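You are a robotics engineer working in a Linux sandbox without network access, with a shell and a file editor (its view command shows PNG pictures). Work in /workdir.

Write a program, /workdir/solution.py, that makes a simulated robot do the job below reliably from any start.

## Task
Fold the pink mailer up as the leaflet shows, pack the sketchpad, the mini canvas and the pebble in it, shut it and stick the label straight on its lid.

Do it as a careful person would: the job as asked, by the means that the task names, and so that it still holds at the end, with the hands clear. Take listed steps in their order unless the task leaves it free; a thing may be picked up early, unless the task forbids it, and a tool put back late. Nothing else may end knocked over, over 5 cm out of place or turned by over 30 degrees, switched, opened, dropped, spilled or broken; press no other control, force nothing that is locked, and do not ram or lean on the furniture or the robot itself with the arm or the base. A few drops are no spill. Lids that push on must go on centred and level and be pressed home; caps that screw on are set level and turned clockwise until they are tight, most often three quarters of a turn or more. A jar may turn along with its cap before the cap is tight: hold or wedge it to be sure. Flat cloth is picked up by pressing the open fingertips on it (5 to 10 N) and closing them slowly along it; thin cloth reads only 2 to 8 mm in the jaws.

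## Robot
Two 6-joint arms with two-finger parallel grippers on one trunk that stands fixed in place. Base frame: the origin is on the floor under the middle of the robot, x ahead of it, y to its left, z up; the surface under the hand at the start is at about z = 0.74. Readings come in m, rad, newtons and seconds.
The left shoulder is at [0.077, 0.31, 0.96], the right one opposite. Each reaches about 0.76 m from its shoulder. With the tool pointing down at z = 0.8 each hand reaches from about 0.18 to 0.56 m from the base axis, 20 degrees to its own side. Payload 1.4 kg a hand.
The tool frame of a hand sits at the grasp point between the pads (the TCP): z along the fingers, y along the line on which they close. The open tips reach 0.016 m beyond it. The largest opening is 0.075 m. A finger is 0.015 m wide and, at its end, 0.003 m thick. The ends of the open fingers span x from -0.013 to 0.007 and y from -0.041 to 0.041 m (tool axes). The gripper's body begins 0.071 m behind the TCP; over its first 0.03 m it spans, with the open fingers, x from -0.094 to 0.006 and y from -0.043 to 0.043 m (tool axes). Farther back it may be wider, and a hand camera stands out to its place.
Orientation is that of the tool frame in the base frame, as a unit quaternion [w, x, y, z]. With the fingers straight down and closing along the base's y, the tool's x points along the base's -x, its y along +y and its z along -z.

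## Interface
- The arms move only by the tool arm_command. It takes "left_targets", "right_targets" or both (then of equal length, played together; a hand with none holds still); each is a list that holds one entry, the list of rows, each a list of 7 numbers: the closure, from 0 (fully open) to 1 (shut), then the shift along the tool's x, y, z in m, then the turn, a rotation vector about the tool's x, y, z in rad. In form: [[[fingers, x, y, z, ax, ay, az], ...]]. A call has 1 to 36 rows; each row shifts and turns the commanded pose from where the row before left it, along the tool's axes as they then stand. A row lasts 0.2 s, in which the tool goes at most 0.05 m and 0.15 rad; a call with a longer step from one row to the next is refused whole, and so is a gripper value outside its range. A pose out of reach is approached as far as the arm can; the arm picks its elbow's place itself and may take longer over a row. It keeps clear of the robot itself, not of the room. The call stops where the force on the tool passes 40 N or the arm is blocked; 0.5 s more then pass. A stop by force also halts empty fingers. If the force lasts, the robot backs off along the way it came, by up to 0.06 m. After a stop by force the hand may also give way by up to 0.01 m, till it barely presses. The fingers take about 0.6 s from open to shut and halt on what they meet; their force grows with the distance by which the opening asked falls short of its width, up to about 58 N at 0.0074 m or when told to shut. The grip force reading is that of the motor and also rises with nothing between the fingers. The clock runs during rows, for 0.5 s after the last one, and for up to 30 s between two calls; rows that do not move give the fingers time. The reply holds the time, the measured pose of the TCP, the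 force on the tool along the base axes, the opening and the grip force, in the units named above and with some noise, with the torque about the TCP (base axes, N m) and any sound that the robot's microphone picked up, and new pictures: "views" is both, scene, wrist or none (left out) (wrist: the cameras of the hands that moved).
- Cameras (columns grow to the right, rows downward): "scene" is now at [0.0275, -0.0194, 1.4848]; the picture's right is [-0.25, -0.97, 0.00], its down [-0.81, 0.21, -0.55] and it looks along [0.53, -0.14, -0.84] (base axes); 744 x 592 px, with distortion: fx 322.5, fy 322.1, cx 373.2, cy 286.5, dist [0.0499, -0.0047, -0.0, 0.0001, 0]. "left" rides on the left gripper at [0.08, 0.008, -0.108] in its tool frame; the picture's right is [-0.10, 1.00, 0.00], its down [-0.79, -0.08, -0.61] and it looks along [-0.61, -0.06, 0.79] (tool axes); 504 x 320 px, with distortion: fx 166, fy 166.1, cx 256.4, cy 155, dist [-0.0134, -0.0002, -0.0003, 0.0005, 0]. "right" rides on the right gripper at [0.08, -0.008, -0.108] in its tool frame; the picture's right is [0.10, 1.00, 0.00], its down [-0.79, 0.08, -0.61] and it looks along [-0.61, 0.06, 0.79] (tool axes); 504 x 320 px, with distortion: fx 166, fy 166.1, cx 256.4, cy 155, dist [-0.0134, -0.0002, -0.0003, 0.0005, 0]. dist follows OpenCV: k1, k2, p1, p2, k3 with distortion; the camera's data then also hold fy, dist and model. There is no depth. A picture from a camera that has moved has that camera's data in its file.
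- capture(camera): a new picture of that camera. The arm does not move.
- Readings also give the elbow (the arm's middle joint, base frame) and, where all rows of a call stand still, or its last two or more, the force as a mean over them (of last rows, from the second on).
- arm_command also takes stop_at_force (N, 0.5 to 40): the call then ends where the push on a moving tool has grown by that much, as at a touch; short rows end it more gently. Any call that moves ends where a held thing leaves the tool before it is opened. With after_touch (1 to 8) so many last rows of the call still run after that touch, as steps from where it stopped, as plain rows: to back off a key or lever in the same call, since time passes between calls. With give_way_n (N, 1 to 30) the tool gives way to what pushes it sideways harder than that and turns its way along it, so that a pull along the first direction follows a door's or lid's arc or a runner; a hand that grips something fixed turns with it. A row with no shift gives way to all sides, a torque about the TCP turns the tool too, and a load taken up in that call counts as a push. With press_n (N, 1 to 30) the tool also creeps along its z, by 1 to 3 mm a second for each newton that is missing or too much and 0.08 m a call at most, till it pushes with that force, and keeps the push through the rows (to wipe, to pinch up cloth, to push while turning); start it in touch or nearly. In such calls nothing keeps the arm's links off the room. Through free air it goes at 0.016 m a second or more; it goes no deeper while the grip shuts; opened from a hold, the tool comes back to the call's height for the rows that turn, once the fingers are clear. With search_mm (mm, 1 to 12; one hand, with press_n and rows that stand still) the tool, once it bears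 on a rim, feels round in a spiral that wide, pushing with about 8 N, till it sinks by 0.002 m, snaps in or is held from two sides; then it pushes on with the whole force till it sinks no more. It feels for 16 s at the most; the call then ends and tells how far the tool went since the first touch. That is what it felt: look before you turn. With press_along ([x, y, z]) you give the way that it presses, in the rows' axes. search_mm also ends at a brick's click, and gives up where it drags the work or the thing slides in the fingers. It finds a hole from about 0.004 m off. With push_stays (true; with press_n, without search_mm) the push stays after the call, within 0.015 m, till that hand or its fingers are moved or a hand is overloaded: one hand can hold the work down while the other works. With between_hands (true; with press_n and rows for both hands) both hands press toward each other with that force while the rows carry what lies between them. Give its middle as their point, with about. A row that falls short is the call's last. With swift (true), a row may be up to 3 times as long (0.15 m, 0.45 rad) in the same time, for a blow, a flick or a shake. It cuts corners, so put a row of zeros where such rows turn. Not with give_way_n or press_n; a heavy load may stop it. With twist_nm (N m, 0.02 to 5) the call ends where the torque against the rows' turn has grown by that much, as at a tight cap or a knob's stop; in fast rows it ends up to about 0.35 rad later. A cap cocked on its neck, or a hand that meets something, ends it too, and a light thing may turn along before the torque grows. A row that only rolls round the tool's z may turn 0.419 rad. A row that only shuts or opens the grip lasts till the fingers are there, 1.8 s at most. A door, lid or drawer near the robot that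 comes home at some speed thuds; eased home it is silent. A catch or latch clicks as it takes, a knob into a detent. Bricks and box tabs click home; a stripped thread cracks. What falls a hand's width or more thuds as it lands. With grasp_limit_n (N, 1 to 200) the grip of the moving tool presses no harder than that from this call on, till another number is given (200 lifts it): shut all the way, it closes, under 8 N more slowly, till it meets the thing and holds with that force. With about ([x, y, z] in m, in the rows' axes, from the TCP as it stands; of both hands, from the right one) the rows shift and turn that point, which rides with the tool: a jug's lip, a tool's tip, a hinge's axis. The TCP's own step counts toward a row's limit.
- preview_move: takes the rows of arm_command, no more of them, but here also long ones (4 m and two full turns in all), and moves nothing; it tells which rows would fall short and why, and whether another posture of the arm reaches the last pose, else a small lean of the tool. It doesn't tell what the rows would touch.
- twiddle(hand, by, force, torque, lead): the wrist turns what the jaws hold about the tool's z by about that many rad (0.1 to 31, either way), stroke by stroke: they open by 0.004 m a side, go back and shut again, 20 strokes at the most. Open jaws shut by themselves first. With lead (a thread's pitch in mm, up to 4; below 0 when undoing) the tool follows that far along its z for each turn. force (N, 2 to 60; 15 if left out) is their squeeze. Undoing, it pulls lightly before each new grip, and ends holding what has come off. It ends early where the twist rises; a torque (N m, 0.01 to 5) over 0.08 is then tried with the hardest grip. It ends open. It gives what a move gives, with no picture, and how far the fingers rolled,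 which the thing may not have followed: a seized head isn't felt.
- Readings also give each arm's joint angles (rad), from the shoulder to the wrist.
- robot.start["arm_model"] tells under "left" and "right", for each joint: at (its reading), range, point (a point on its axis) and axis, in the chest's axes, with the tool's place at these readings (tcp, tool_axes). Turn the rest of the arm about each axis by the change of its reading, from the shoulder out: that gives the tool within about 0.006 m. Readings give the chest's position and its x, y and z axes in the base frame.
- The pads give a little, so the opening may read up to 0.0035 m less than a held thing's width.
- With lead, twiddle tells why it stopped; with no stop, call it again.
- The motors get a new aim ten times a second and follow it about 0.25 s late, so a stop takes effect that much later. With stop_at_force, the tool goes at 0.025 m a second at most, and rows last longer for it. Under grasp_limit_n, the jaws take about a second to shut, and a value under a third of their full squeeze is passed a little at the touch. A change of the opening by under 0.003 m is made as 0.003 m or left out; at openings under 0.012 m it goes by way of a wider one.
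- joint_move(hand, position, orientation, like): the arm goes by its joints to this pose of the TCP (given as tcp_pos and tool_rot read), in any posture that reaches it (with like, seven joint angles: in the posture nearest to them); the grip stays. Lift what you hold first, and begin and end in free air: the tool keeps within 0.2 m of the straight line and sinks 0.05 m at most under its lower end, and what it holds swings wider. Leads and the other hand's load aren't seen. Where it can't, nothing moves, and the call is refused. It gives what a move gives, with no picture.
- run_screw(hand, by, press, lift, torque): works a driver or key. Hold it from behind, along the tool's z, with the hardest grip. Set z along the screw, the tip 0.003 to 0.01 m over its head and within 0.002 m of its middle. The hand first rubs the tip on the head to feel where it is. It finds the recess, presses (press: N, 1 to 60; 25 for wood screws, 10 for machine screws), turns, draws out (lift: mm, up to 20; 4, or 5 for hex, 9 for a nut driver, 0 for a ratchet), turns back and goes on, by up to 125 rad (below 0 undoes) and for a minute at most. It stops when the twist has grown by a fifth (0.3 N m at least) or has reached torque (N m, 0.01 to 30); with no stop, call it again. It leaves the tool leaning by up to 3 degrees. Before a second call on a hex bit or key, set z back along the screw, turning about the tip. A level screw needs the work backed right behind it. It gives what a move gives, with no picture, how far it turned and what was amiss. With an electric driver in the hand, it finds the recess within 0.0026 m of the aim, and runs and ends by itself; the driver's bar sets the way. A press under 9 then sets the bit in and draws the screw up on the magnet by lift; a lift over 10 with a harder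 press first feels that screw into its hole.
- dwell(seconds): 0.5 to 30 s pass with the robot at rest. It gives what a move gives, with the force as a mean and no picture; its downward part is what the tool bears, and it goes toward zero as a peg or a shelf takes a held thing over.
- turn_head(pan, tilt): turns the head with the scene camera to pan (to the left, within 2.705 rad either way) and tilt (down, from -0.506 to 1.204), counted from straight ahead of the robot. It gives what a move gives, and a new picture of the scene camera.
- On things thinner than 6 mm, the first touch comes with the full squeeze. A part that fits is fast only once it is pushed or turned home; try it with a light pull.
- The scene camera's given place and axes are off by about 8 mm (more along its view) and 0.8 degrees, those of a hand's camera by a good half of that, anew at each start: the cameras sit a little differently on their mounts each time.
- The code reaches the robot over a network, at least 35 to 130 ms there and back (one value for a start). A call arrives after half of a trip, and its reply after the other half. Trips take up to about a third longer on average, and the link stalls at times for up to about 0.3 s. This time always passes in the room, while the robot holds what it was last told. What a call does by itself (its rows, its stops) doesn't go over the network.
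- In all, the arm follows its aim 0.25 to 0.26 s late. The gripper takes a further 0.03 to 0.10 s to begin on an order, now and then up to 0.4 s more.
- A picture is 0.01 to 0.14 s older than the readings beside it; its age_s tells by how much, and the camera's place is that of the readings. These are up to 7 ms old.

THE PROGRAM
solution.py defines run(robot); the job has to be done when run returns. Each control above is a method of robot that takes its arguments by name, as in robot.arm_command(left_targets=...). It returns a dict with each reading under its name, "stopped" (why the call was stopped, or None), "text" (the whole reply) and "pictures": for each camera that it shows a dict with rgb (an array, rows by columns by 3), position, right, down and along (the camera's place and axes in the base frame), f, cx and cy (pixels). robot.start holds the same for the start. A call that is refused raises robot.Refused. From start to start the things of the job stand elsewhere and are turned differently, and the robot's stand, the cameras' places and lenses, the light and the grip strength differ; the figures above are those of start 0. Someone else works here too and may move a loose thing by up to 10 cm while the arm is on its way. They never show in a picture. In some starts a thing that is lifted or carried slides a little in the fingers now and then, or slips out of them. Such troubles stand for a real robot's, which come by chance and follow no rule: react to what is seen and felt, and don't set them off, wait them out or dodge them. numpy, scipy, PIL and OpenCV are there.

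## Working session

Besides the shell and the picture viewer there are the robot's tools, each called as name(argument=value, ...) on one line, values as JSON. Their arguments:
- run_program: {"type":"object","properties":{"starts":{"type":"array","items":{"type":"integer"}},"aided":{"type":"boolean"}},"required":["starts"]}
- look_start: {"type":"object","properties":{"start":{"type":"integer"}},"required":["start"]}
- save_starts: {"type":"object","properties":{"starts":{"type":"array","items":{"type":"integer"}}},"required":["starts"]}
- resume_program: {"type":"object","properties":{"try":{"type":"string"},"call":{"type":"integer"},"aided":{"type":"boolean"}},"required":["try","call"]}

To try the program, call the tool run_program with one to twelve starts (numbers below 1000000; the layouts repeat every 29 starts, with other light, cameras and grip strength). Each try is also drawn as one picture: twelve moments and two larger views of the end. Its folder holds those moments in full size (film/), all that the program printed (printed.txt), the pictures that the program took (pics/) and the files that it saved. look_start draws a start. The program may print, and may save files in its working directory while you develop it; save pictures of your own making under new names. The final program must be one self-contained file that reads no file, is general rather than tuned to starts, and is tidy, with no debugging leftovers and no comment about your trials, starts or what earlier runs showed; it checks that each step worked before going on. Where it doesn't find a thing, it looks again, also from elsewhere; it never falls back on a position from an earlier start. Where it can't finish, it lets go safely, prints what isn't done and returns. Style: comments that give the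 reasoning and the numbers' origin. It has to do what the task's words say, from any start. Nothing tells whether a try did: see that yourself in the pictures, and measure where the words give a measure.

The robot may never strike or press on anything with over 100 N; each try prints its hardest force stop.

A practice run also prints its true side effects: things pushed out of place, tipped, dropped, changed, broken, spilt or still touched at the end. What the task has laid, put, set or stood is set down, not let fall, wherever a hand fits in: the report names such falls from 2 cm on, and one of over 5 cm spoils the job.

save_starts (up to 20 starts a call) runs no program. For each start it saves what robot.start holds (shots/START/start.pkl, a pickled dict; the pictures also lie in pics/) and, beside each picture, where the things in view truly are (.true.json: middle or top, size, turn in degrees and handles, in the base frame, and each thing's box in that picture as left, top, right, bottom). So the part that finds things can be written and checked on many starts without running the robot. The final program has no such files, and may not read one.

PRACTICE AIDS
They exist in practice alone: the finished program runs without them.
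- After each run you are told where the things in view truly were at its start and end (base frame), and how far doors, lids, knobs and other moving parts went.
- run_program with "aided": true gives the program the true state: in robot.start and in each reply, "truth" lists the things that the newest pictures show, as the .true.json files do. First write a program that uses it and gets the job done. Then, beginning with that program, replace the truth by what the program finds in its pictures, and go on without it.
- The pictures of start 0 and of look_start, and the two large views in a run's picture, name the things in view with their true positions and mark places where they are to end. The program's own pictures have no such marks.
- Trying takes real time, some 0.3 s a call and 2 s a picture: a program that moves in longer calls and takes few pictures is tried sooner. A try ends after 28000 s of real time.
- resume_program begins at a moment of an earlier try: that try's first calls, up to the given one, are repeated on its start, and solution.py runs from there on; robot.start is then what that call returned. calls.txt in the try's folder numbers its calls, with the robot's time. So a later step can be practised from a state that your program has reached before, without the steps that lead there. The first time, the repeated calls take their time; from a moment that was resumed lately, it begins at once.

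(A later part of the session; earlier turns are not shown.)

```bash
cd /workdir && cat src/motion.py
```

```text
# --------------------------------------------------------------------------------------------------------- waypoints

class Trouble(Exception):
    """A step can't be done, or hasn't gone as it should."""


OPEN = .075
HARD = 200                                   # the grasp limit that lifts the limit
TIP = np.array([.001, 0, .016])              # between the fingers' ends, in the tool's frame
FRONT = (0, -1, 0)


def downward(force):
    return 0, 0, -force


class Way:
    """A waypoint: the pose of the hand's point `at`, the opening asked of the jaws and the force wanted there."""

    def __init__(self, tip, at, grip, push=(0, 0, 0), speed=.2, turn=.65, wait=0):
        self.tip, self.at, self.grip, self.push = tip, np.asarray(at, float), grip, np.asarray(push, float)
        self.speed, self.turn, self.wait = speed, turn, wait

    @property
    def tcp(self):
        return self.tip @ pose(p=-self.at)


def way_to(tcp, grip, **pace):
    return Way(tcp @ pose(p=TIP), TIP, grip, **pace)


def way(frame, tip, camera, lean=(0, 0), finger=None, gap=OPEN, grip=None, push=(0, 0, 0), back=0, **pace):
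    """The waypoint for fingers that point down at tip, with everything given in the frame's axes.

    The camera is on the side that `camera` names and the hand leans by so many degrees towards X and Y. tip is the end
    of the finger on the side that `finger` names, or else the middle between the two, `back` up from their ends. The
    jaws are `gap` apart, though they may be told to go to `grip`.
    """
    R = rot([0, math.radians(lean[0]), 0]) @ rot([-math.radians(lean[1]), 0, 0]) @ axes(-UP, camera)
    side = 0 if finger is None else np.sign(R[:, 1] @ finger)
    return Way(frame @ pose(R, tip), TIP + [0, side * gap / 2, -back], gap if grip is None else grip,
               frame[:3, :3] @ np.asarray(push, float), **pace)


def pair(frame, a, b, camera, lean, share=0, grip=None, push=(0, 0, 0), **pace):
    """The waypoint with one fingertip at a and the other at b; the push acts at that share of the way from a to b."""
    a, b = np.asarray(a, float), np.asarray(b, float)
    gap, line = length(b - a), unit(b - a)
    z = cross(line, camera)
    R = axes(-np.sign(z[2]) * z, cross(z, line))
    R = R @ rot([0, -math.radians(np.dot(lean, unit(R[:2, 0]))), 0])
    return Way(frame @ pose(R, a + share * (b - a)), TIP + [0, (share - .5) * gap * np.sign(R[:, 1] @ line), 0],
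               gap if grip is None else grip, frame[:3, :3] @ np.asarray(push, float), **pace)


# ----------------------------------------------------------------------------------------------------------- one arm

# The joints are springs with friction: their stiffness (N m / rad) and how far (rad) each trails a slow command. A force
# is made by commanding as far beyond the touch as the springs need for it, which the noisy force reading can't upset.
STIFFNESS = np.array([80., 80., 80., 10., 10., 10.])
DEAD_BAND = np.array([.004, .011, .009, .005, .007, .006])

# Balls that stand for the arm: three on the forearm, two on the wrist, and these in the tool's frame for the gripper,
# its camera and its fingers. Against the shelf on the trunk, all from the wrist on count with their own radii.
HAND_BALLS = np.array([[-.044, 0, -.125], [-.044, 0, -.085], [.08, 0, -.108], [-.022, 0, -.04], [-.003, 0, 0]])
RADII = np.array([.06, .05, .04, .063, .047, .047, .05, .025, .03, .006])
SHELF, SHELF_RADII = np.array([[-1, -.461, .847], [.201, .461, .86]]), np.array([.063, .047, .047, .009, -.002, .018, -.01])
# The corners of the gripper's body and of the camera, which reach the table first when the hand leans.
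CORNERS = np.array(list(itertools.product((-.094, .006), (-.043, .043), (-.071, -.101)))
                   + list(itertools.product((.06, .1), (-.025, .025), (-.09, -.125))))


def hand_gap(tcp, opening, points):
    """How far the nearest of the points is from the fingers, the gripper's body and the camera, or a little less.

    A finger is straight on the camera's side, slopes at 45 degrees on the other, and thickens outwards.
    """
    P = (points - tcp[:3, 3]) @ tcp[:3, :3]
    P = P[(P * P).sum(axis=1) < .25 ** 2]
    x, y, up = P[:, 0], abs(P[:, 1]), TIP[2] - P[:, 2]
    beyond = y - opening / 2
    finger = np.max([x - .0065, (-.004 - up - x) / 1.41, -up, up - .087, -beyond,
                     beyond - np.interp(up, (0, .02, .045), (.003, .006, .015))], axis=0)
    body = np.max([x - .006, -.094 - x, y - .045, .087 - up, up - .19], axis=0)
    camera = np.max([-x, x - .1, y - .025, .106 - up, up - .141], axis=0)
    return np.min([finger, body, camera], initial=.1)


def ball_gap(centres, radii, points):
    return (np.sqrt(cdist(centres, points, 'sqeuclidean').min(axis=1, initial=1)) - radii).min()


class Arm:
    """One arm. Poses are where the hand really is, as far as pictures have shown; only `told` is in the motors' terms."""

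    def __init__(self, side, start):
        self.side, self.s = side, 1 if side == 'right' else -1
        self.offsets, self.rest = np.zeros(6), np.eye(4)
        self.read(start)
        self.rebase(self.opening)
        self.mount, self.mount_errors = inv(self.told) @ View(start['pictures'][side]).pose, []
        self.hold, self.let_go = None, None  # how it holds the mailer, and how to let go of it
        self.load = 0                        # the radius of what it carries

    def read(self, reply):
        self.q = np.delete(reply[self.side + '_joint angles'], 2)
        self.opening = reply[self.side + '_opening']

    def pose_at(self, q):
        return linkage(self.s, q + self.offsets).tool @ self.rest

    def solve(self, tcp):
        return joints(self.s, tcp @ inv(self.rest)) - self.offsets

    @property
    def tcp(self):
        return self.pose_at(self.q)

    @property
    def lag(self):
        """From the last waypoint to where its point of the hand has come to rest."""
        return apply(self.tcp, self.aim.at) - self.aim.tip[:3, 3]

    def rebase(self, grip):
        """Goes on from where the hand stands, as the controller does after a stop, give or take some millimetres."""
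        self.told, self.grip, self.exact = linkage(self.s, self.q).tool, grip, False
        self.aim, self.q_aim, self.lead = way_to(self.tcp, grip), self.q, np.zeros(6)

    def correct(self, change):
        """Takes in what a picture has told: six offsets of the joints, then a shift and a turn of the hand."""
        self.offsets, self.rest = self.offsets + change[:6], self.rest @ nudge(change[6:])
        self.aim.tip = self.pose_at(self.q_aim) @ pose(p=self.aim.at)

    def balls(self, q):
        tool, (_, _, elbow, wrist, centre, _), _ = linkage(self.s, q)
        return np.vstack([elbow, (2 * elbow + wrist) / 3, (elbow + 2 * wrist) / 3, wrist, centre, apply(tool, HAND_BALLS)])

    def give(self, q, at, push):
        """How far the joints yield when the hand's point `at` pushes with that force."""
        if not push.any():
            return 0
        links = linkage(self.s, q)
        return push @ jacobian(links, apply(links.tool, at))[:3] / STIFFNESS

    def plan(self, ways):
        """Cuts the waypoints up into rows. Returns these, as (opening, pose to tell), and the state after them."""
        rows, q, told, A, grip = [], self.q_aim, self.told, self.aim, self.aim.grip
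        lead = np.clip(self.lead + 2 * (q - self.q), -DEAD_BAND, DEAD_BAND)
        for B in ways:
            count = max(min(steps(T, B.tip, .2 * B.speed, .2 * B.turn) for T in (A.tip, A.tcp @ pose(p=B.at))),
                        math.ceil(abs(B.grip - A.grip) / .03), math.ceil(length(B.push - A.push) / 8))
            for u in np.arange(1, count + 1) / count:
                at, before = A.at + u * (B.at - A.at), q
                q = self.solve(between(A.tip, B.tip, u) @ pose(p=-at))
                lead = np.clip(lead + 3 * (q - before), -DEAD_BAND, DEAD_BAND)
                beyond = q + lead + self.give(q, at, A.push + u * (B.push - A.push))
                goal = linkage(self.s, np.clip(beyond, RANGES[:, 0] + .01, RANGES[:, 1] - .01)).tool
                # The jaws don't make changes of under 3 mm truly, so small ones are saved up.
                wanted = A.grip + u * (B.grip - A.grip)
                if u == 1 or min(abs(wanted - grip), abs(wanted - B.grip)) >= .004:
                    grip = wanted
                parts = steps(told, goal, .048, .145)
                rows += [(grip, between(told, goal, (k + 1) / parts)) for k in range(parts)]
                told = goal
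            rows += rows[-1:] * B.wait
            A = B
        return rows, (A, q, lead)

    def row(self, grip, goal):
        step = inv(self.told) @ goal
        self.grip, self.told = grip, goal
        return [float(np.clip(1 - grip / OPEN, 0, 1)), *step[:3, 3].tolist(), *rotvec(step[:3, :3]).tolist()]

    def resume(self, rows):
        """The rest of a move that was stopped, led in from where the hand has been left."""
        (grip, goal), self.told, self.exact = rows[0], linkage(self.s, self.q).tool, False
        count = steps(self.told, goal, .03, .12)
        return [(grip, between(self.told, goal, (k + 1) / count)) for k in range(count)] + rows[1:]


# ----------------------------------------------------------------------------------------------------------- the rig

class Rig:
    """The robot and what is known of its surroundings. It carries moves out or, while rehearsing, only weighs them."""

    def __init__(self, robot):
        self.robot, self.heard = robot, ''
        self.arms = self.left, self.right = Arm('left', robot.start), Arm('right', robot.start)
        self.box, self.desk = Mailer((.45, -.15, -90)), Desk()      # somewhere ahead, till it has been found
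        self.doubt, self.head_error = np.diag(DOUBT ** 2), np.eye(4)
        self.rehearsing, self.ease, self.floor, self.why = False, 1, 0, ''

    def other(self, arm):
        return self.left if arm is self.right else self.right

    def call(self, control, **arguments):
        try:
            reply = getattr(self.robot, control)(**arguments)
        except self.robot.Refused as refusal:
            for arm in self.arms:
                arm.rebase(arm.grip)
            raise Trouble(f'refused: {refusal}') from None
        self.heard += ''.join(re.findall(r'heard:.*', reply['text']))
        for arm in self.arms:
            if arm.side + '_opening' in reply:
                arm.read(reply)
        return reply

    # Rehearsing

    def need(self, room, least, plenty, why):
        """Notes how much room a rehearsed move has for something: an ease of 0 at the least, of 1 where it has plenty."""
        ease = (room - least) / (plenty - least)
        if self.rehearsing and ease < self.ease:
            self.ease, self.why = ease, why
            if ease <= self.floor:
                raise Trouble('no room: ' + why)

    def ease_of(self, step, *arguments, floor=0):
        """Goes through a step without moving. Returns its least ease, or 0 as soon as that is no more than floor."""
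        saved = [(part, dict(vars(part))) for part in (self, self.box, self.desk, *self.arms)]
        self.rehearsing, self.ease, self.floor = True, 1, floor
        try:
            step(self, *arguments)
            return self.ease
        except Trouble:
            return 0
        finally:
            why = self.why
            for part, state in saved:
                vars(part).update(state)
            self.why = why

    def choose(self, step, options, costs=None):
        """The arguments for which the step's ease, less their cost, is greatest; without costs, earlier ones are cheaper."""
        options = list(options)
        costs = np.linspace(0, .4, len(options)) if costs is None else costs
        least, most = (self.floor, self.ease) if self.rehearsing else (0, 1)
        best, score = None, -np.inf
        for k in np.argsort(costs, kind='stable'):
            if score + costs[k] >= most:
                break
            ease = self.ease_of(step, *options[k], floor=max(least, score + costs[k]))
            if ease > 0:
                best, score = options[k], min(ease, most) - costs[k]
        if best is None:
            raise Trouble(f'no room to {step.__name__.replace("_", " ")}: {self.why}')
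        trace_choice(self, step, best)  #dev
        return best

    def do(self, step, options, costs=None):
        return step(self, *self.choose(step, options, costs))

    def trunk_gap(self, balls):
        outside = np.maximum(0, np.maximum(SHELF[0] - balls[3:], balls[3:] - SHELF[1]))
        return (np.linalg.norm(outside, axis=1) - SHELF_RADII).min()

    def arms_gap(self, arm, balls):
        other = self.other(arm)
        return (cdist(balls, other.balls(other.q_aim)) - RADII[:, None] - RADII).min()

    def weigh(self, arm, w):
        """Rehearses one waypoint. The hand's way round the card is part of each step; the forearm's is checked here."""
        tcp = w.tcp
        q = arm.solve(tcp)
        beyond = q + arm.give(q, w.at, w.push)
        # A nearly straight elbow and a wrist near its singular poses follow their commands badly.
        self.need(min(q[2], beyond[2]) - STRAIGHT_ELBOW, .25, .5, 'out of reach')
        self.need(min((beyond - RANGES[:, 0]).min(), (RANGES[:, 1] - beyond).min()), .04, .16, 'a joint ends')
        self.need(min(q[4], math.pi - q[4]), .25, .4, 'the wrist is singular')
        balls = arm.balls(beyond)
        self.need(self.trunk_gap(balls), .008, .025, 'the trunk')
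        self.need(self.arms_gap(arm, balls), .005, .025, 'the other arm')
        self.need(apply(tcp, CORNERS)[:, 2].min() - TABLE, .002, .008, 'the table')
        things = self.desk.points
        gap = max(w.grip, 2 * abs(w.at[1]))
        self.need(min(hand_gap(tcp, gap, things), ball_gap(balls[:5], RADII[:5], things)), .005, .018, 'other things')
        self.need(ball_gap(balls[1:4], RADII[1:4] - .015, self.box.points()), 0, .015, 'the mailer')
        arm.q_aim, arm.aim = q, w

    # Moving

    def move(self, arm, *ways, squeeze=None):
        """Takes a hand through waypoints, in straight lines. squeeze is the grasp limit from now on."""
        if self.rehearsing:
            for w in ways:
                self.weigh(arm, w)
            return
        rows, state = arm.plan(ways)
        queues = {arm: rows}
        while queues:
            count = min(36, max(map(len, queues.values())))
            arguments = {'grasp_limit_n': squeeze} if squeeze and len(queues) == 1 else {}
            for a, rows in queues.items():
                arguments[a.side + '_targets'] = [[a.row(*row) for row in (rows + rows[-1:] * count)[:count]]]
            reply = self.call('arm_command', **arguments)
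            slip = re.search(r'row (\d+).*left the tool', reply['stopped'] or '')
            if slip and not arm.load:
                # Card that slides from between the pads ends a call as a lost grip does, and both hands stop pushing.
                queues = {a: a.resume(queues.get(a, [])[int(slip[1]):] or [(a.grip, a.told)]) for a in self.arms}
            elif reply['stopped'] or 'out of reach' in reply['text']:
                for a in self.arms if reply['stopped'] else queues:
                    a.rebase(a.grip)
                trace(self, arm, reply)  #dev
                raise Trouble(reply['stopped'] or 'out of reach')
            else:
                queues = {a: rows[count:] for a, rows in queues.items() if rows[count:]}
        arm.aim, arm.q_aim, arm.lead = state
        trace(self, arm, reply)  #dev

    def trimmed(self, arm, w):
        """The waypoint, moved against the error with which the hand has reached its last one."""
        if not self.rehearsing:
            w.tip[:3, 3] -= arm.lag
        return w

    def clasp(self, arm, opening, squeeze=HARD):
        """Moves the jaws alone; such a row lasts till they are there."""
        if not self.rehearsing:
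            reply = self.call('arm_command', grasp_limit_n=squeeze, **{arm.side + '_targets': [[arm.row(opening, arm.told)]]})
            trace(self, arm, reply)  #dev
        arm.aim = Way(arm.aim.tip, arm.aim.at, opening, arm.aim.push)

    def free_room(self, arm, q, opening, points):
        """The least gap between the arm and anything at all, for moves through the air."""
        tcp, balls = arm.pose_at(q), arm.balls(q)
        tip = apply(tcp, TIP)
        return min(hand_gap(tcp, opening, points), ball_gap(balls[:5], RADII[:5] - .01, points),
                   ball_gap([tip], arm.load, points) if arm.load else 1, self.trunk_gap(balls), self.arms_gap(arm, balls),
                   apply(tcp, CORNERS)[:, 2].min() - TABLE, tip[2] - opening / 2 * abs(tcp[2, 1]) - TABLE)

    def route(self, arm, goal, opening):
        """Joint angles that lead to the goal through the air: straight, or by way of higher poses at either end."""
        points = np.vstack([self.desk.points, self.box.points()])
        ends = [(arm.pose_at(q), self.free_room(arm, q, opening, points)) for q in (arm.q_aim, goal)]

        def sound(q):
            return (q > RANGES[:, 0] + .03).all() and (q < RANGES[:, 1] - .03).all() and .2 < q[4] < 2.95

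        def above(q, tcp):
            shifts = [h * way_out for h in (.04, .09, .16) for way_out in (UP, -tcp[:3, 2])]
            return [tuple(p) for p in [q] + [arm.solve(pose(p=d) @ tcp) for d in shifts] if p is q or sound(p)]

        def line(a, b, step=.035):
            # Each joint counts with its lever to the farthest part of the hand.
            return np.linspace(a, b, 2 + int(abs(np.subtract(b, a)) @ [.5, .5, .4, .25, .2, .1] / step))

        @functools.lru_cache(maxsize=None)
        def spare(a, b):
            # 3 cm are wanted, since the arm cuts corners, but near the ends no more than these have themselves.
            least = 1
            for q in line(a, b):
                p = arm.pose_at(q)[:3, 3]
                wanted = min(.03, *(gap + .3 * length(p - tcp[:3, 3]) for tcp, gap in ends)) - .004
                least = min(least, self.free_room(arm, q, opening, points) - wanted)
            return least

        # Between the two ends, the hand may also pass a pose that is drawn in and up.
        highs = [(), *((((arm.q_aim[0] + goal[0]) / 2, lift, 1.4, 1.2, 1.57, (arm.q_aim[5] + goal[5]) / 2),) for lift in (.3, 0))]
        routes = [(tuple(arm.q_aim), a, *high, b, tuple(goal))
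                  for a in above(arm.q_aim, ends[0][0]) for b in above(goal, ends[1][0]) for high in highs]
        routes.sort(key=lambda route: sum(len(line(a, b)) for a, b in zip(route, route[1:]) if a != b))
        best, most = None, -np.inf
        for route in routes:
            least = 0
            for leg in sorted(zip(route, route[1:]), key=lambda leg: len(line(*leg))):
                least = min(least, spare(*leg)) if least > most else least
            if least > most:
                best, most = route, least
            if most >= 0:
                break
        trace_route(self, arm, best, most)  #dev
        return [line(a, b, .06)[1:] for a, b in zip(best, best[1:]) if a != b]

    def travel(self, arm, w):
        if self.rehearsing:
            return self.weigh(arm, w)
        opening = arm.opening if arm.load else w.grip
        legs = self.route(arm, arm.solve(w.tcp), max(arm.opening, opening))
        ways = [way_to(arm.pose_at(q), arm.aim.grip if leg is legs[0] and len(legs) > 1 else w.grip, speed=.22, turn=.7)
                for leg in legs for q in leg]
        self.move(arm, *ways[:-1], Way(w.tip, w.at, w.grip, speed=.1, turn=.4), squeeze=None if arm.load else HARD)
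        if not arm.exact:
            # Rows only add to the commanded pose. A joint move sets it outright, which settles what a stop left open.
            x, y, z, scalar = Rotation.from_matrix(arm.told[:3, :3]).as_quat()
            self.call('joint_move', hand=arm.side, position=arm.told[:3, 3].tolist(), orientation=[scalar, x, y, z],
                      like=np.insert(arm.q_aim, 2, 0).tolist())
            arm.exact = True

    def park(self, arm):
        """Takes an arm aside, clear of the work and of the head camera's view."""
        w = way(np.eye(4), [.23, -arm.s * .49, .97], (-1, 0, 0), gap=OPEN, grip=arm.aim.grip)
        if length(arm.aim.tip[:3, 3] - w.tip[:3, 3]) > .03:
            if self.rehearsing:
                arm.q_aim, arm.aim = arm.solve(w.tcp), w
            else:
                self.travel(arm, w)

    def jump(self, arm, w):
        """Brings a hand to a waypoint through the air, after the other one has made way, unless that one is at work."""
        other = self.other(arm)
        self.release(arm)
        if not (other.let_go or other.load):
            self.park(other)
        self.travel(arm, w)

    def release(self, *arms):
        for arm in arms:
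            let_go, arm.let_go, arm.hold = arm.let_go, None, None
            if let_go:
                let_go()
```

```bash
cd /workdir && cat src/sight.py
```

```text
# ---------------------------------------------------------------------------------------------------------- pictures

PINK, GREEN = .07, -.045         # limits of View.hue, which is about 0.12 on the card and -0.2 on the table


class View:
    """A picture with its camera."""

    def __init__(self, picture):
        self.pose = pose(axes(picture['along'], picture['right']), picture['position'])
        self.focal = np.array([picture['f'], picture.get('fy', picture['f'])])
        self.centre = np.array([picture['cx'], picture['cy']])
        self.distortion = picture.get('dist', (0, 0))
        self.rgb = cv2.GaussianBlur(np.asarray(picture['rgb'], np.float32), (0, 0), .8)
        self.grey = self.rgb.mean(axis=2)
        self.magenta = self.rgb[..., 0] + self.rgb[..., 2] - 2 * self.rgb[..., 1]
        self.hue = self.magenta / (3 * self.grey + 20)

    def stretch(self, p):
        r = (p * p).sum(axis=-1, keepdims=True)
        return 1 + self.distortion[0] * r + self.distortion[1] * r * r

    def pixels(self, points):
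        """Where points, given in the camera's frame, show in the picture."""
        p = np.clip(points[..., :2] / np.maximum(points[..., 2:], .01), -2.5, 2.5)
        return self.centre + self.focal * p * self.stretch(p)

    def rays(self, uv):
        p = seen = (np.asarray(uv, float) - self.centre) / self.focal
        for _ in range(5):
            p = seen / self.stretch(p)
        return np.concatenate([p, np.ones_like(p[..., :1])], axis=-1)

    @staticmethod
    def sample(image, uv):
        uv = uv.astype(np.float32)
        return cv2.remap(image, uv[..., 0], uv[..., 1], cv2.INTER_LINEAR, borderMode=cv2.BORDER_REPLICATE)

    def holds(self, uv):
        return ((uv > 3) & (uv < np.array(self.grey.shape[::-1]) - 4)).all(axis=-1)

    def chart(self, frame, half, cell):
        """A square grid about the origin of the frame's XY plane, and where its points show in the picture."""
        grid = square_grid(half, cell)
        return grid, self.pixels(apply(inv(self.pose) @ frame, np.pad(grid, ((0, 0), (0, 0), (0, 1)))))


def square_grid(half, cell):
    line = cell * np.arange(-round(half / cell), round(half / cell) + 1)
    return np.dstack(np.meshgrid(line, line))


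# ------------------------------------------------------------------------------------ laying the model on a picture

def edge_samples(step=.004):
    """Points along all cut edges: their panel, their place on the flat blank and the normal that leaves the card."""
    panel, place, normal = [], [], []
    for i, name in enumerate(NAMES):
        slot = name == 'base'
        for chain in SLOTS if slot else PANELS[name][3]:
            chain = np.array(chain) / 1000
            for a, b in zip(chain, chain[1:]):
                n = unit([b[1] - a[1], a[0] - b[0]])
                if inside(((a + b) / 2 + .001 * n)[None], chain if slot else OUTLINES[i])[0] != slot:
                    n = -n
                for p in np.linspace(a, b, round(length(b - a) / step - .2) + 2)[1:-1]:
                    panel.append(i)
                    place.append([*p, 0])
                    normal.append([*n, 0])
    return np.array(panel), np.array(place), np.array(normal)


EDGE_PANEL, EDGE_PLACE, EDGE_NORMAL = edge_samples()

Fit = collections.namedtuple('Fit', 'change doubt hits misses')


def each(poses, points):
    return np.einsum('nij,nj->ni', poses[:, :3, :3], points) + poses[:, :3, 3]


def first_hit(poses, rays):
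    """How far along each ray from the camera the nearest panel lies (poses in the camera's frame)."""
    depth = np.full(len(rays), np.inf)
    for T, outline in zip(poses, OUTLINES):
        t = T[:3, 3] @ T[:3, 2] / (rays @ T[:3, 2] + 1e-12)
        P = (t[:, None] * rays - T[:3, 3]) @ T[:3, :2]
        hit = (t > .02) & (t < depth) & (P >= outline.min(axis=0)).all(axis=1) & (P <= outline.max(axis=0)).all(axis=1)
        hit[hit] = inside(P[hit], outline)
        depth[hit] = t[hit]
    return depth


def edges_in_view(view, poses):
    """The samples that should show as a border of pink: their indices, places on the near face and normals in the picture.

    Pink ends where the table lies behind an edge, at a slot, and where the card's brown cut side shows.
    """
    T = poses[EDGE_PANEL]
    sight = each(T, EDGE_PLACE)
    facing = -(T[:, :3, 2] * sight).sum(axis=1) / np.linalg.norm(sight, axis=1)
    place = EDGE_PLACE + np.sign(facing)[:, None] * [0, 0, CARD / 2]
    P = each(T, place)
    uv = view.pixels(P)
    along = view.pixels(each(T, place + .001 * np.cross(EDGE_NORMAL, UP))) - uv
    across = view.pixels(each(T, place + .001 * EDGE_NORMAL)) - uv
    normal = along[:, ::-1] * [1, -1] / (np.linalg.norm(along, axis=1, keepdims=True) + 1e-9)
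    normal *= np.sign((normal * across).sum(axis=1, keepdims=True))
    free = first_hit(poses, P / P[:, 2:]) > P[:, 2] - .002
    open_beyond = np.isinf(first_hit(poses, view.rays(uv + 2 * normal))) | (EDGE_PANEL == 0)
    cut_shows = ((view.pixels(each(T, 2 * EDGE_PLACE - place)) - uv) * normal).sum(axis=1) > 1.2
    for s in (-1, 1):
        # An inner wall that is home fills the slots beside it.
        foot = apply(inv(poses[0]) @ poses[NAMES.index(('inner', s))], [s * .2252, 0, 0])
        free &= ~((EDGE_PANEL == 0) & (abs(EDGE_PLACE[:, 0] - foot[0]) < .015) & (foot[2] < .015))
    keep = np.flatnonzero((P[:, 2] > .04) & view.holds(uv) & free & (open_beyond | cut_shows) & (abs(facing) > .08))
    return keep, place[keep], normal[keep]


def borders(view, uv, normal, reach):
    """How far along each normal (px) the nearest place lies where pink ends; nan if there is none within reach."""
    offsets = np.arange(-reach - 2, reach + 2.5, .5)
    line = uv[:, None] + offsets[:, None] * normal[:, None]
    magenta, hue = view.sample(view.magenta, line), view.sample(view.hue, line)
    fall = magenta[:, 2:-6] - magenta[:, 6:-2]
    before, after = hue[:, :-8], np.minimum(hue[:, 6:-2], hue[:, 8:])
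    peak = np.zeros_like(fall, bool)
    peak[:, 1:-1] = (fall[:, 1:-1] >= fall[:, :-2]) & (fall[:, 1:-1] > fall[:, 2:])
    good = peak & (before > PINK) & (after < .62 * before) & (fall > 8) & view.holds(line[:, 4:-4])
    best = np.where(good, abs(offsets[4:-4]), np.inf).argmin(axis=1).clip(1, fall.shape[1] - 2)
    rows = np.arange(len(uv))
    a, b, c = (fall[rows, best + k] for k in (-1, 0, 1))
    return np.where(good[rows, best], offsets[4 + best] + .25 * (a - c) / np.minimum(a - 2 * b + c, -1e-6), np.nan)


def align(view, poses_for, sigma):
    """Finds the changes, of spread sigma, that lay the model's edges on the picture's, from coarse to fine.

    poses_for(changes) gives the panels' poses in the camera's frame.
    """
    x, count = np.zeros(len(sigma)), len(sigma)
    for reach in (28, 28, 20, 14, 9, 6, 4, 3):
        keep, place, normal = edges_in_view(view, poses_for(x))
        if len(keep) < 20:
            return Fit(x, np.diag(sigma ** 2), 0, 0)

        def image(x):
            return view.pixels(each(poses_for(x)[EDGE_PANEL[keep]], place))

        uv = image(x)
        gap = borders(view, uv, normal, reach)
        seen = np.isfinite(gap)
        J = np.column_stack([100 * ((image(x + .01 * d) - uv) * normal).sum(axis=1) for d in np.diag(sigma)])[seen]
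        step, scale = np.zeros(count), reach / 2
        for _ in range(6):
            weight = 1 / (1 + ((gap[seen] - J @ step) / scale) ** 2) ** 2 / (4 * scale ** 2 + 1)
            H = J.T @ (weight[:, None] * J) + np.eye(count)
            step = np.linalg.solve(H, J.T @ (weight * gap[seen]) - x / sigma)
            scale = max(.8 * scale, .7)
        x = x + step * sigma
    hits = np.zeros(len(keep), bool)
    hits[seen] = abs(gap[seen] - J @ step) < 1.3
    # Where neither pink nor the green table lies on the card's side of an edge, an arm hides it.
    misses = ~hits & (abs(view.sample(view.hue, (image(x) - 1.5 * normal)[None])[0]) > -GREEN)
    INFO[hits.sum(), misses.sum()] = image(x), hits, misses  #dev
    return Fit(x, np.linalg.inv(H) * np.outer(sigma, sigma), hits.sum(), misses.sum())


def cover(view, poses):
    """Pink pixels less green ones within the model's silhouette."""
    mask = np.zeros(view.hue.shape, np.uint8)
    for T, outline in zip(poses, OUTLINES):
        ring = view.pixels(around(outline, .02) @ T[:3, :2].T + T[:3, 3])
        cv2.fillPoly(mask, [np.round(4 * ring).astype(np.int32)], 1, shift=2)
    hue = view.hue[mask > 0]
    return (hue > PINK).sum() - (hue < GREEN).sum()


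# A finger's last 20 mm as its camera sees it: x, distance from the pad's plane, z (mm), and the samples on each stretch.
FINGER = np.array([(-20, .7, -1), (-4, .3, 14.5), (6.5, .25, 16), (6.5, 3.1, 16), (6.5, 6.8, -4)]) / 1000
FINGER_SAMPLES = (8, 5, 3, 10)


def mount_error(view, tool, opening):
    """The shift of a camera on its hand that lays the fingers' outline on its picture; None if that doesn't show well."""
    place, along = [], []
    for side in (-1, 1):
        points = FINGER * [1, side, 1] + [0, side * opening / 2, 0]
        for a, b, count in zip(points, points[1:], FINGER_SAMPLES):
            place += [a + u * (b - a) for u in (np.arange(count) + .5) / count]
            along += [side * unit(b - a)] * count
    place, along, to_camera = np.array(place), np.array(along), inv(view.pose) @ tool

    def image(shift):
        return view.pixels(apply(to_camera, place - shift))

    normal = (image(-.001 * along) - image(0))[:, ::-1] * [1, -1]
    normal /= np.linalg.norm(normal, axis=1, keepdims=True)
    # A coarse search over shifts of the picture comes first, since the mount may be off by more than a fingertip's width.
    light, shifts = np.log(view.grey + 10), square_grid(10, .5).reshape(-1, 2)
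    uv = image(0) + shifts[:, None]
    coarse = shifts[np.minimum(view.sample(light, uv + normal) - view.sample(light, uv - normal), .3).sum(axis=1).argmax()]
    shift, offsets = np.zeros(3), np.arange(-2.5, 2.6, .1)
    for _ in range(4):
        line = (image(shift) + coarse)[:, None] + offsets[:, None] * normal[:, None]
        slope = view.sample(view.grey, line + .7 * normal[:, None]) - view.sample(view.grey, line - .7 * normal[:, None])
        gap = offsets[slope.argmax(axis=1)]
        weight = (slope.max(axis=1) > 6) / (1 + gap ** 2) ** 2
        J = np.column_stack([1e4 * ((image(shift + 1e-4 * d) - image(shift)) * normal).sum(axis=1) for d in np.eye(3)])
        shift = shift + np.linalg.solve(J.T @ (weight[:, None] * J) + 4e3 * np.eye(3), J.T @ (weight * (gap + normal @ coarse)))
        coarse = np.zeros(2)
    return shift if (weight > .5).mean() > .9 else None


def take_picture(G, arm, towards=None):
    """A view from a hand, or (arm None) from the head turned towards a place, with the camera where it really is.

    Also returns the pose of what carries the camera, and the camera's mount on that.
    """
    if arm is None:
        x, y = towards[:2]
        tilt = min(1.15, math.atan2(1.48 - TABLE, math.hypot(x, y)))
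        view = View(G.call('turn_head', pan=math.atan2(y, x), tilt=tilt)['pictures']['scene'])
        carrier, mount = view.pose @ G.head_error, np.eye(4)
    else:
        view = View(G.call('capture', camera=arm.side)['pictures'][arm.side])
        read = view.pose @ inv(arm.mount)
        if arm.opening > .03 and len(arm.mount_errors) < 5 and not arm.load:
            error = mount_error(view, read, arm.opening)
            arm.mount_errors += [] if error is None else [error]
        carrier = read @ inv(linkage(arm.s, arm.q).tool) @ arm.tcp
        mount = pose(p=np.median(arm.mount_errors or [np.zeros(3)], axis=0)) @ arm.mount
    view.pose = carrier @ mount
    return view, carrier, mount


def fit_mailer(box, view, carrier, mount, root, loose, guesses):
    """Fits the carrier's error and the mailer's place (together root times the first nine changes), and the angles.

    loose gives the spread of the angles that are in doubt. Of the guesses for them, the one that fits best wins.
    """
    sigma = np.r_[np.ones(9), [loose.get(name, 1.5) for name in NAMES[1:]]]
    results = []
    for guess in guesses:
        angles = np.array([guess.get(name, box.angle[name]) for name in NAMES], float)
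        folded = functools.lru_cache(maxsize=4)(lambda change: panel_poses(angles + (0, *change)))

        def poses_for(x):
            change = root @ x[:9]
            return inv(carrier @ nudge(change) @ mount) @ on_table(*box.place + change[6:]) @ folded(tuple(x[9:]))

        fit = align(view, poses_for, sigma)
        score = fit.hits - fit.misses + cover(view, poses_for(fit.change)) / 15
        results.append((score, fit, angles + (0, *fit.change[9:])))
    return max(results, key=lambda result: result[0])[1:]


# What the pictures keep up to date, by its spread at the start: for each arm the joints' offsets and what these leave
# unexplained at the hand, the head camera's error, and the mailer's place. The hand's part wanders between pictures.
DOUBT = np.array(([.02] * 3 + [.04] * 3 + [.003] * 3 + [.012] * 3) * 2 + [.008] * 3 + [.015] * 3 + [.02, .02, 5])
WANDER = np.array([.001] * 3 + [.004] * 3)


def sight(G, arm, slide=.004, loose=None, guesses=({},), picture=None):
    """One step of a Kalman filter: a picture of the mailer corrects the robot's errors, the place and the angles.

    slide is how far the mailer may have moved since the last one. Returns whether the model could be laid on it.
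    """
    if G.rehearsing:
        return True
    if FAKE: return True  #dev
    view, carrier, mount = picture or take_picture(G, arm, G.box.place)
    J, noise = np.zeros((9, len(DOUBT))), np.zeros(len(DOUBT))
    J[6:, 30:], noise[30:] = np.eye(3), (slide, slide, 400 * slide)
    if arm:
        k = 12 * G.arms.index(arm)
        J[:6, k:k + 6] = np.kron(np.eye(2), carrier[:3, :3].T) @ jacobian(linkage(arm.s, arm.q + arm.offsets), carrier[:3, 3])
        J[:6, k + 6:k + 12], noise[k + 6:k + 12] = np.eye(6), WANDER
    else:
        J[:6, 24:30] = np.eye(6)
    G.doubt = G.doubt + np.diag(noise ** 2)
    best = None
    for widen in (0, 4):
        doubt = G.doubt + np.diag((widen * noise) ** 2)
        root = np.linalg.cholesky(J @ doubt @ J.T)
        fit, angles = fit_mailer(G.box, view, carrier, mount, root, loose or {}, guesses)
        if best is None or fit.hits - fit.misses > best[0].hits - best[0].misses + 10:
            best = fit, angles, doubt, root
        if fit.hits > 3 * fit.misses:
            break
    fit, angles, doubt, root = best
    good = fit.hits > max(50, 1.5 * fit.misses)
    if good:
        gain = doubt @ J.T @ np.linalg.inv(root.T)
        change = gain @ fit.change[:9]
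        G.doubt = doubt - gain @ (np.eye(9) - fit.doubt[:9, :9]) @ gain.T
        G.left.correct(change[:12])
        G.right.correct(change[12:24])
        G.head_error = G.head_error @ nudge(change[24:30])
        G.box.place = G.box.place + change[30:]
        G.box.bend(dict(zip(NAMES, angles)))
    trace_look(G, arm, view, fit, loose or {}, good, root @ fit.change[:9])  #dev
    return good


def look(G, arm, slide=.004, loose=None, guesses=({},)):
    if not sight(G, arm, slide, loose, guesses):
        raise Trouble('the mailer is not as it was thought to be')


def check(G, arm, slide=.004):
    """Looks how the last move has left the creases; a rehearsal takes it that they are as they should be."""
    box = G.box
    box.bend(box.guesses[0])
    look(G, arm, slide, box.loose, box.guesses)
    box.expect({})
```

```bash
cd /workdir && cat src/desk.py src/place.py
```

```text
# ---------------------------------------------------------------------------------------------- the table's top

BOARD = .006                     # the grey board under the feeder and the three things
LIGHT, BLUE = 0, 1               # log green and log (blue / red): their differences don't depend on the light

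# Each thing's size, and the contrasts that tell it: (measure, zone, zone with less of it, by about how much). The rim is
# the band inside its outline, the ring the band outside, and the heart its middle, where each of them bears a picture.
Kind = collections.namedtuple('Kind', 'width depth height round contrasts')
KINDS = {'sketchpad': Kind(.052, .073, .016, False, [(BLUE, 'rim', 'ring', .7), (BLUE, 'rim', 'heart', .7)]),
         'mini canvas': Kind(.05, .05, .016, False, [(LIGHT, 'rim', 'ring', .45), (BLUE, 'rim', 'heart', .3)]),
         'pebble': Kind(.052, .052, .012, True, [(LIGHT, 'ring', 'rim', .4), (BLUE, 'ring', 'heart', .45)]),
         'label': Kind(.06, .085, 0, False, [(LIGHT, 'rim', 'ring', .8), (LIGHT, 'heart', 'ring', .8)])}
GOODS = ('sketchpad', 'mini canvas', 'pebble')
LABEL_HEIGHT = .081              # on its feeder


def block(width, depth, low, high, centre=(0, 0), step=.012):
    """Points on an upright block's top and sides."""
    outline = rectangle(width, depth) + centre
    sides = [np.c_[around(outline, step), np.full(len(around(outline, step)), z)] for z in np.arange(low, high, 2 * step)]
    return np.vstack([spread_over(outline, step) + high * UP, *sides])


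# In the label's frame, whose Y points into the feeder: the feeder's body and the lip over which the label stands out.
FEEDER = np.vstack([block(.12, .11, -.075, -.002, (0, .045)), block(.1, .009, -.004, -.002, (0, -.014))])


class Desk:
    """The table's outline, and what stands on it besides the mailer, as clouds of points to keep clear of."""

    def __init__(self):
        self.outline, self.board, self.things, self.clouds, self.points = None, None, {}, {}, np.zeros((0, 3))

    def heed(self, but=()):
        self.points = np.vstack([np.zeros((0, 3))] + [cloud for name, cloud in self.clouds.items() if name not in but])

    def put(self, name, cloud):
        self.clouds = {**self.clouds, name: np.reshape(cloud, (-1, 3))}
        self.heed()

    def note(self, name, top):
        """Takes in the pose of a thing's top."""
        kind = KINDS[name]
        self.things = {**self.things, name: top}
        if name == 'label':
            self.put('feeder', apply(top, FEEDER))
        self.put(name, apply(top, block(kind.width, kind.depth, -kind.height, 0, step=.008)))

    def margin(self, point):
        """How far a point lies within the table's outline."""
        return cv2.pointPolygonTest(self.outline, (float(point[0]), float(point[1])), True)

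    def level(self, point):
        on_board = self.board is None or (abs(apply(inv(self.board), point)[:2]) < (.08, .18)).all()
        return TABLE + BOARD * on_board


def zones(kind, turn, cell, band):
    """Kernels that take the mean over each zone of a thing that is turned by so many degrees."""
    grid = square_grid(math.hypot(kind.width, kind.depth) / 2 + 2 * band, cell)
    radius, (x, y) = np.linalg.norm(grid, axis=2), np.moveaxis(abs(grid @ spin(turn)[:2, :2]), 2, 0)
    depth = kind.width / 2 - radius if kind.round else np.minimum(kind.width / 2 - x, kind.depth / 2 - y)
    masks = {'rim': band / 2 - abs(depth - band / 2), 'ring': band / 2 - abs(depth + band / 2), 'heart': .013 - radius}
    masks = {zone: np.clip(mask / cell + .5, 0, 1).astype(np.float32) for zone, mask in masks.items()}
    return {zone: mask / mask.sum() for zone, mask in masks.items()}


def match(view, frame, kind, reach, turns, cell, band):
    """The pose in the frame's XY plane, within reach of its origin, where a thing's contrasts are strongest.

    Also returns the weakest of them there, as a share of its usual size.
    """
    grid, uv = view.chart(frame, reach + .07, cell)
    logs = np.log(view.sample(view.rgb, uv) + 10)
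    measures = {LIGHT: logs[..., 1], BLUE: logs[..., 2] - logs[..., 0]}
    allowed = (np.linalg.norm(grid, axis=2) <= reach) & view.holds(uv)
    best = -np.inf, frame, 0
    for turn in [0] if kind.round else turns:
        kernel = zones(kind, turn, cell, band)
        shares = np.array([cv2.filter2D(measures[m], -1, kernel[more] - kernel[less]) / usual
                           for m, more, less, usual in kind.contrasts])
        score = np.where(allowed, shares.min(axis=0) + shares[0], -np.inf) if reach > .01 else np.where(allowed, shares[0], -np.inf)
        at = np.unravel_index(score.argmax(), score.shape)
        if score[at] > best[0]:
            best = score[at], frame @ pose(spin(turn), [*grid[at], 0]), shares.min(axis=0)[at]
    return best[1:]


def find(view, name, frame, reach, turn=90):
    """The pose of a thing's top in the frame's XY plane, within that reach and turn of the frame; None if it isn't there."""
    kind = KINDS[name]
    top, share = match(view, frame, kind, reach, np.arange(-turn, turn + 1, 7.5), .003, .007)
    top, _ = match(view, top, kind, .005, np.arange(-7, 7.1, 1), .0007, .003)
    trace_find(view, name, top, share)  #dev
    return top if share > .45 else None


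def table_chart(view, cell=.005):
    """The grid over all of the table that is within the arms' reach, and where its points show in the picture."""
    middle = np.array([.5, -.1])
    grid, uv = view.chart(pose(p=[*middle, TABLE]), .8, cell)
    return grid + middle, uv


def shadow(view, box, frame, cell):
    """The mailer's silhouette as the camera sees it against the table: polygons of points, in cells from its origin."""
    eye = view.pose[:3, 3]
    for T, outline in zip(frame @ panel_poses(box.angle.values()), OUTLINES):
        P = outline @ T[:3, :2].T + T[:3, 3]
        yield ((eye + (P - eye) * ((TABLE - eye[2]) / (P[:, 2:] - eye[2])) - frame[:3, 3])[:, :2] / cell)


def locate(G, view, turn):
    """Searches the whole table for the mailer, turned by up to so many degrees from its last heading."""
    grid, uv = table_chart(view)
    hue, (x, y, yaw) = view.sample(view.hue, uv), G.box.place
    evidence = (np.where(hue > PINK, 1, np.where(hue < GREEN, -1, -.3)) * view.holds(uv)).astype(np.float32)
    results = []
    for heading in yaw + np.arange(-turn, turn + 1, 4):
        kernel = np.zeros((129, 129), np.float32)
        for polygon in shadow(view, G.box, on_table(x, y, heading), .005):
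            cv2.fillPoly(kernel, [np.round(16 * (polygon + 64)).astype(np.int32)], 1, shift=4)
        # The card has to fill its silhouette, and also end there.
        score = cv2.filter2D(evidence, -1, 2 * kernel - cv2.dilate(kernel, np.ones((7, 7))), borderType=cv2.BORDER_CONSTANT)
        at = np.unravel_index(score.argmax(), score.shape)
        results.append((score[at], *grid[at], heading))
    G.box.place = np.array(max(results)[1:])
    G.doubt[30:, 30:] += np.diag([.015, .015, 4]) ** 2


def chart_table(G, view):
    """Takes the table's outline from its green, and all else within that outline for something to keep clear of."""
    grid, uv = table_chart(view)
    rgb, hue = view.sample(view.rgb, uv), view.sample(view.hue, uv)
    logs = np.log(rgb + 10)
    tint = logs[..., (0, 2)] - logs[..., 1:2]
    greenish = (hue < 2 * GREEN) & view.holds(uv)
    green = greenish & (np.linalg.norm(tint - np.median(tint[greenish], axis=0), axis=2) < .17)

    def opened(mask, size):
        return cv2.morphologyEx(mask.astype(np.uint8), cv2.MORPH_OPEN, np.ones((size, size), np.uint8)) > 0

    def grown(mask, size):
        return cv2.dilate(mask.astype(np.uint8), np.ones((size, size), np.uint8)) > 0

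    hull = cv2.convexHull(np.argwhere(opened(green, 5))[:, ::-1].astype(np.int32))[:, 0]
    G.desk.outline = grid[hull[:, 1], hull[:, 0]].astype(np.float32)
    table, card = np.zeros((2, *green.shape), np.uint8)
    cv2.fillConvexPoly(table, hull, 1)
    for polygon in shadow(view, G.box, G.box.frame, .005):
        cv2.fillPoly(card, [np.round(polygon + (G.box.place[:2] - grid[0, 0]) / .005).astype(np.int32)], 1)
    taken = opened(~green & ~grown(card, 7) & ~grown(table == 0, 7), 3)
    # The leaflet is the one large, pale thing, and it stands tall. Cloth and the like lie no higher than 5 cm.
    pale = rgb[..., 0] > 1.45 * np.median(rgb[green][:, 0])
    leaflet = taken & grown(opened(grown(pale & taken, 5), 21), 5) & (grid[..., 0] > G.desk.outline[:, 0].min() + .35)
    board = taken & ~leaflet & (np.linalg.norm(grid - G.desk.board[:2, 3], axis=2) < .32)
    sparse = np.zeros_like(green)
    sparse[::3, ::3] = True
    for name, mask, heights in [('leaflet', leaflet, np.arange(0, .3, .04)), ('board', board, [BOARD]),
                                ('clutter', taken & ~leaflet & ~board, [0, .05])]:
        rim = mask & grown(~mask, 7) & sparse & (grid[..., 0] < .8)
        G.desk.put(name, [(*p, TABLE + z) for p in grid[rim] for z in heights])
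    trace_chart(G, rgb, grid)  #dev


def find_on_table(G, view, name):
    """Searches the whole table for a thing; the label is told from its mirror image by the goods, which lie before it."""
    height = LABEL_HEIGHT if name == 'label' else BOARD + KINDS[name].height
    near, reach = (G.desk.board[:2, 3], .36) if G.desk.board is not None else ((.48, .08), .45)
    top = find(view, name, pose(p=[*near, TABLE + height]), reach)
    if top is not None and name == 'label':
        if apply(inv(top), np.median([G.desk.things[n][:3, 3] for n in GOODS], axis=0))[1] > 0:
            top = top @ pose(spin(180))
    if top is not None:
        G.desk.note(name, top)
    return top is not None


def overview(G, arm, x, y, lean):
    G.jump(arm, way(pose(p=[x, y, TABLE]), [0, 0, .19], (-1, 0, 0), (0, lean), wait=1))
    sight(G, arm, .001)


def find_mailer(G, turn):
    """Finds the mailer with the head camera, the arms aside; if it doesn't show, the head looks elsewhere."""
    for arm in G.arms:
        G.park(arm)
    if FAKE: return fake_survey(G)  #dev
    for towards in (G.box.place, (.45, -.35), (.45, .05), (.3, -.15)):
        picture = take_picture(G, None, towards)
        locate(G, picture[0], turn)
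        if sight(G, None, .001, G.box.loose, G.box.guesses, picture):
            return
    raise Trouble('the mailer is not to be seen')


def survey(G):
    """Finds the mailer, shows it to both hands, which ties their cameras to the head's, and charts the table."""
    find_mailer(G, 180)
    x, y, _ = G.box.place
    for arm in G.arms:
        G.do(overview, [(arm, x - dx, y - arm.s * dy, lean * -arm.s) for dy in (.05, .15, .25, .35) for dx in (0, .06)
                        for lean in (0, 25)])
    G.park(G.right)
    if FAKE: return  #dev
    for towards in ((.5, -.05), (.45, .2), (.35, 0)):
        view, *_ = take_picture(G, None, towards)
        if all(find_on_table(G, view, name) for name in KINDS):
            G.desk.board = G.desk.things['label'] @ pose(p=[0, -.069, 0])
            return chart_table(G, view)
    raise Trouble('the label and the three things are not all to be seen')


# ------------------------------------------------------------------------------------- holding and moving the mailer

PITCHES = (0, -8, 8, -16, 16, -24, -32)      # a hand's lean towards the lid, the likelier ones first


def withdraw(G, arm, gap, back):
    """Takes the push off, opens the jaws to that gap and draws the hand back along its fingers."""
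    tcp = arm.aim.tcp
    G.move(arm, way_to(tcp, arm.aim.grip), way_to(tcp, gap), way_to(tcp @ pose(p=-back * UP), gap), squeeze=HARD)


def press(G, arm, force):
    G.move(arm, Way(arm.aim.tip, arm.aim.at, arm.aim.grip, downward(force)))


def on_wall(t, wall, y, z):
    """Y and Z of an ear's point that is y from its wall and z up it, when that wall is raised by so many degrees."""
    return t * (.059 + z * cos(wall) - y * sin(wall)), CARD / 2 + z * sin(wall) + y * cos(wall)


def on_ear(frame, s, t, wall, pitch, up=0, gap=0, out=0, **pace):
    """The waypoint for a grip on an ear's middle. Open jaws come in farther out, since the ear leans outwards at rest."""
    Y, Z = on_wall(t, wall, .036, .036)
    X = .0905 + (.004 if gap else out)
    return way(frame, [s * X, Y + up * sin(pitch), Z + up * cos(pitch)], FRONT, (0, pitch), gap=gap, **pace)


def at_side(box, s, Y, pitch):
    """Makes waypoints for work on a side wall.

    The fingertips are at p and q, each given as (inwards from the wall's crease, up); the push slopes down from inwards.
    """
    def W(p, q, force=0, slope=90, **pace):
        a, b = ([s * (.0931 - inwards), Y, Z] for inwards, Z in (p, q))
        return pair(box.frame, a, b, FRONT, (0, pitch, 0), push=force * np.array([-s * cos(slope), 0, -sin(slope)]), **pace)
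    return W


def weigh_place(G, frame, least=.004):
    """Rehearses the mailer itself at a place: clear of other things, and with its base well on the table."""
    points = G.box.points(frame)
    G.need(cKDTree(G.desk.points).query(points, distance_upper_bound=.05)[0].min(), least, .025, 'the card meets things')
    G.need(min(map(G.desk.margin, apply(frame, SURFACES[0][:34:3]))), .005, .03, "the table's edge")


def slide(G, arm, place):
    """Slides the mailer, which the hand holds, to a new place. The pads hold it rigidly, so it follows the hand."""
    hand, goal = inv(G.box.frame) @ arm.aim.tip, on_table(*place)
    before = inv(arm.tcp) @ G.box.frame
    count = steps(arm.aim.tip, goal @ hand, .04, .2)
    tips = [between(arm.aim.tip, goal @ hand, (k + 1) / count) for k in range(count)]
    if G.rehearsing:
        for tip in tips:
            G.box.place = place_of(tip @ inv(hand))
            weigh_place(G, G.box.frame)
            G.move(arm, Way(tip, arm.aim.at, arm.aim.grip))
    else:
        press(G, arm, 0)
        G.move(arm, Way(tips[-1], arm.aim.at, arm.aim.grip, speed=.09, turn=.35))
        G.box.place = place_of(arm.tcp @ before)
        G.doubt[30:, 30:] += np.diag([.004, .004, 2]) ** 2
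    G.box.place[2] = place[2] + wrap(G.box.place[2] - place[2])


def drag(G, arm, s, t, pitch, place):
    """Moves the blank by an ear that stands."""
    def W(*height_and_gap, **pace):
        return on_ear(G.box.frame, s, t, G.box.angle[WALL[t]], pitch, *height_and_gap, out=.004, **pace)

    G.jump(arm, W(.06, .05, wait=1))
    look(G, arm, .006, {ear(t, s): 6, WALL[t]: 3})
    G.move(arm, W(.03, .04), W(0, .035, speed=.08), W(wait=1))
    slide(G, arm, place)
    G.move(arm, W(0, .035), W(.06, .05, wait=1))
    look(G, arm, .006, {ear(t, s): 6, WALL[t]: 3})


def on_side(box, s, pitch, Z, gap, **pace):
    """The waypoint astride a locked side wall, which is 9.8 mm thick, near its front, out of the lid's way."""
    return at_side(box, s, -.022, pitch)([.0034 + gap / 2, Z], [.0034 - gap / 2, Z], share=.5, **pace)


def side_release(G, arm, s, pitch):
    W = functools.partial(on_side, G.box, s, pitch)
    return lambda: G.move(arm, W(.04, .0098, grip=0), W(.04, .03), W(.12, .035))


def hold_side(G, arm, s, pitch):
    W = functools.partial(on_side, G.box, s, pitch)
    if arm.hold == (s, pitch):
        return
    G.release(G.other(arm))
    G.jump(arm, W(.11, .045, wait=1))
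    look(G, arm, .008, {'lid': 3, 'tuck': 5, ('wing', s): 5})
    G.move(arm, W(.08, .035), W(.04, .035, speed=.1), W(.04, .0098, grip=0, wait=2))
    if not G.rehearsing and not .004 < arm.opening < .016 and not FAKE:
        raise Trouble('the side wall is not in the jaws')
    arm.hold, arm.let_go = (s, pitch), side_release(G, arm, s, pitch)


def carry(G, arm, s, pitch, place):
    hold_side(G, arm, s, pitch)
    slide(G, arm, place)
    G.release(arm)


def remoteness(place, other):
    """How far apart two places of the mailer are; 5 cm count as much as 25 degrees."""
    return length((np.asarray(place) - other) / (.05, .05, 25))


def transfer(G, goal):
    """Brings the mailer to a place, in stages if one grip doesn't reach all the way."""
    for _ in range(3):
        here = G.box.place
        if remoteness(here, goal) < .4:
            return
        if G.box.locked:
            step, grips = carry, [(G.arms[s > 0], s, pitch) for pitch in (-30, -22, -38) for s in G.box.locked]
        else:
            step, grips = drag, [(arm, s, t, pitch) for pitch in (-8, -20, 5) for t in (1, -1) for s in (1, -1)
                                 for arm in G.arms[::-1] if G.box.angle[ear(t, s)] > 60]
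        stages = [here + np.multiply(share, goal - here) for share in (1, (1, 1, .4), (.4, .4, 1), .5, (1, 0, .5), (0, 1, .5))]
        G.do(step, [(*grip, stage) for stage in stages for grip in grips],
             [.7 * (stage is not stages[0]) + .1 * remoteness(stage, goal) + .3 * k / len(grips)
              for stage in stages for k in range(len(grips))])
    G.need(1 - remoteness(G.box.place, goal), 0, .5, 'the mailer can not be brought there')


def places_near(G, wish):
    """Places for the mailer and their costs, which grow with the distance from the wish; staying put saves a move."""
    places = [wish + np.array(d) for d in itertools.product((-.06, -.04, -.02, 0, .02, .04), np.arange(-.24, .07, .03),
                                                            np.arange(-48, 49, 12))]
    return [G.box.place] + places, np.array([.2 * remoteness(G.box.place, wish) - .15]
                                            + [.2 * remoteness(place, wish) for place in places])


def arrange(G, wish, work):
    """Does some work with the mailer at the place nearest to the wish that gives it room."""
    def work_at(G, place):
        G.box.place = place
        work(G)

    def bring_there(G, place):
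        if place is not G.box.place:
            weigh_place(G, on_table(*place))
        G.need(G.ease_of(work_at, place, floor=G.floor), 0, 1, G.why)
        transfer(G, place)

    places, costs = places_near(G, wish)
    transfer(G, *G.choose(bring_there, [(place,) for place in places], costs))
    work(G)


def with_holder(G, s, wish, work, pitches=(-35, -28)):
    """The same for work during which the other hand holds the side s; that hand also brings the box there."""
    arm = G.arms[s > 0]

    def hold_there(G, pitch, place):
        hold_side(G, arm, s, pitch)
        if remoteness(place, G.box.place) > .2:
            slide(G, arm, place)
        press(G, arm, 8)
        work(G)

    def hold_it(G):
        G.do(hold_there, [(pitch, G.box.place) for pitch in pitches])

    places, costs = places_near(G, wish)
    try:
        best = G.choose(hold_there, [(pitch, place) for pitch in pitches for place in places],
                        np.concatenate([costs + .1 * k for k in range(len(pitches))]))
    except Trouble:
        return arrange(G, wish, hold_it)
    hold_there(G, *best)
```

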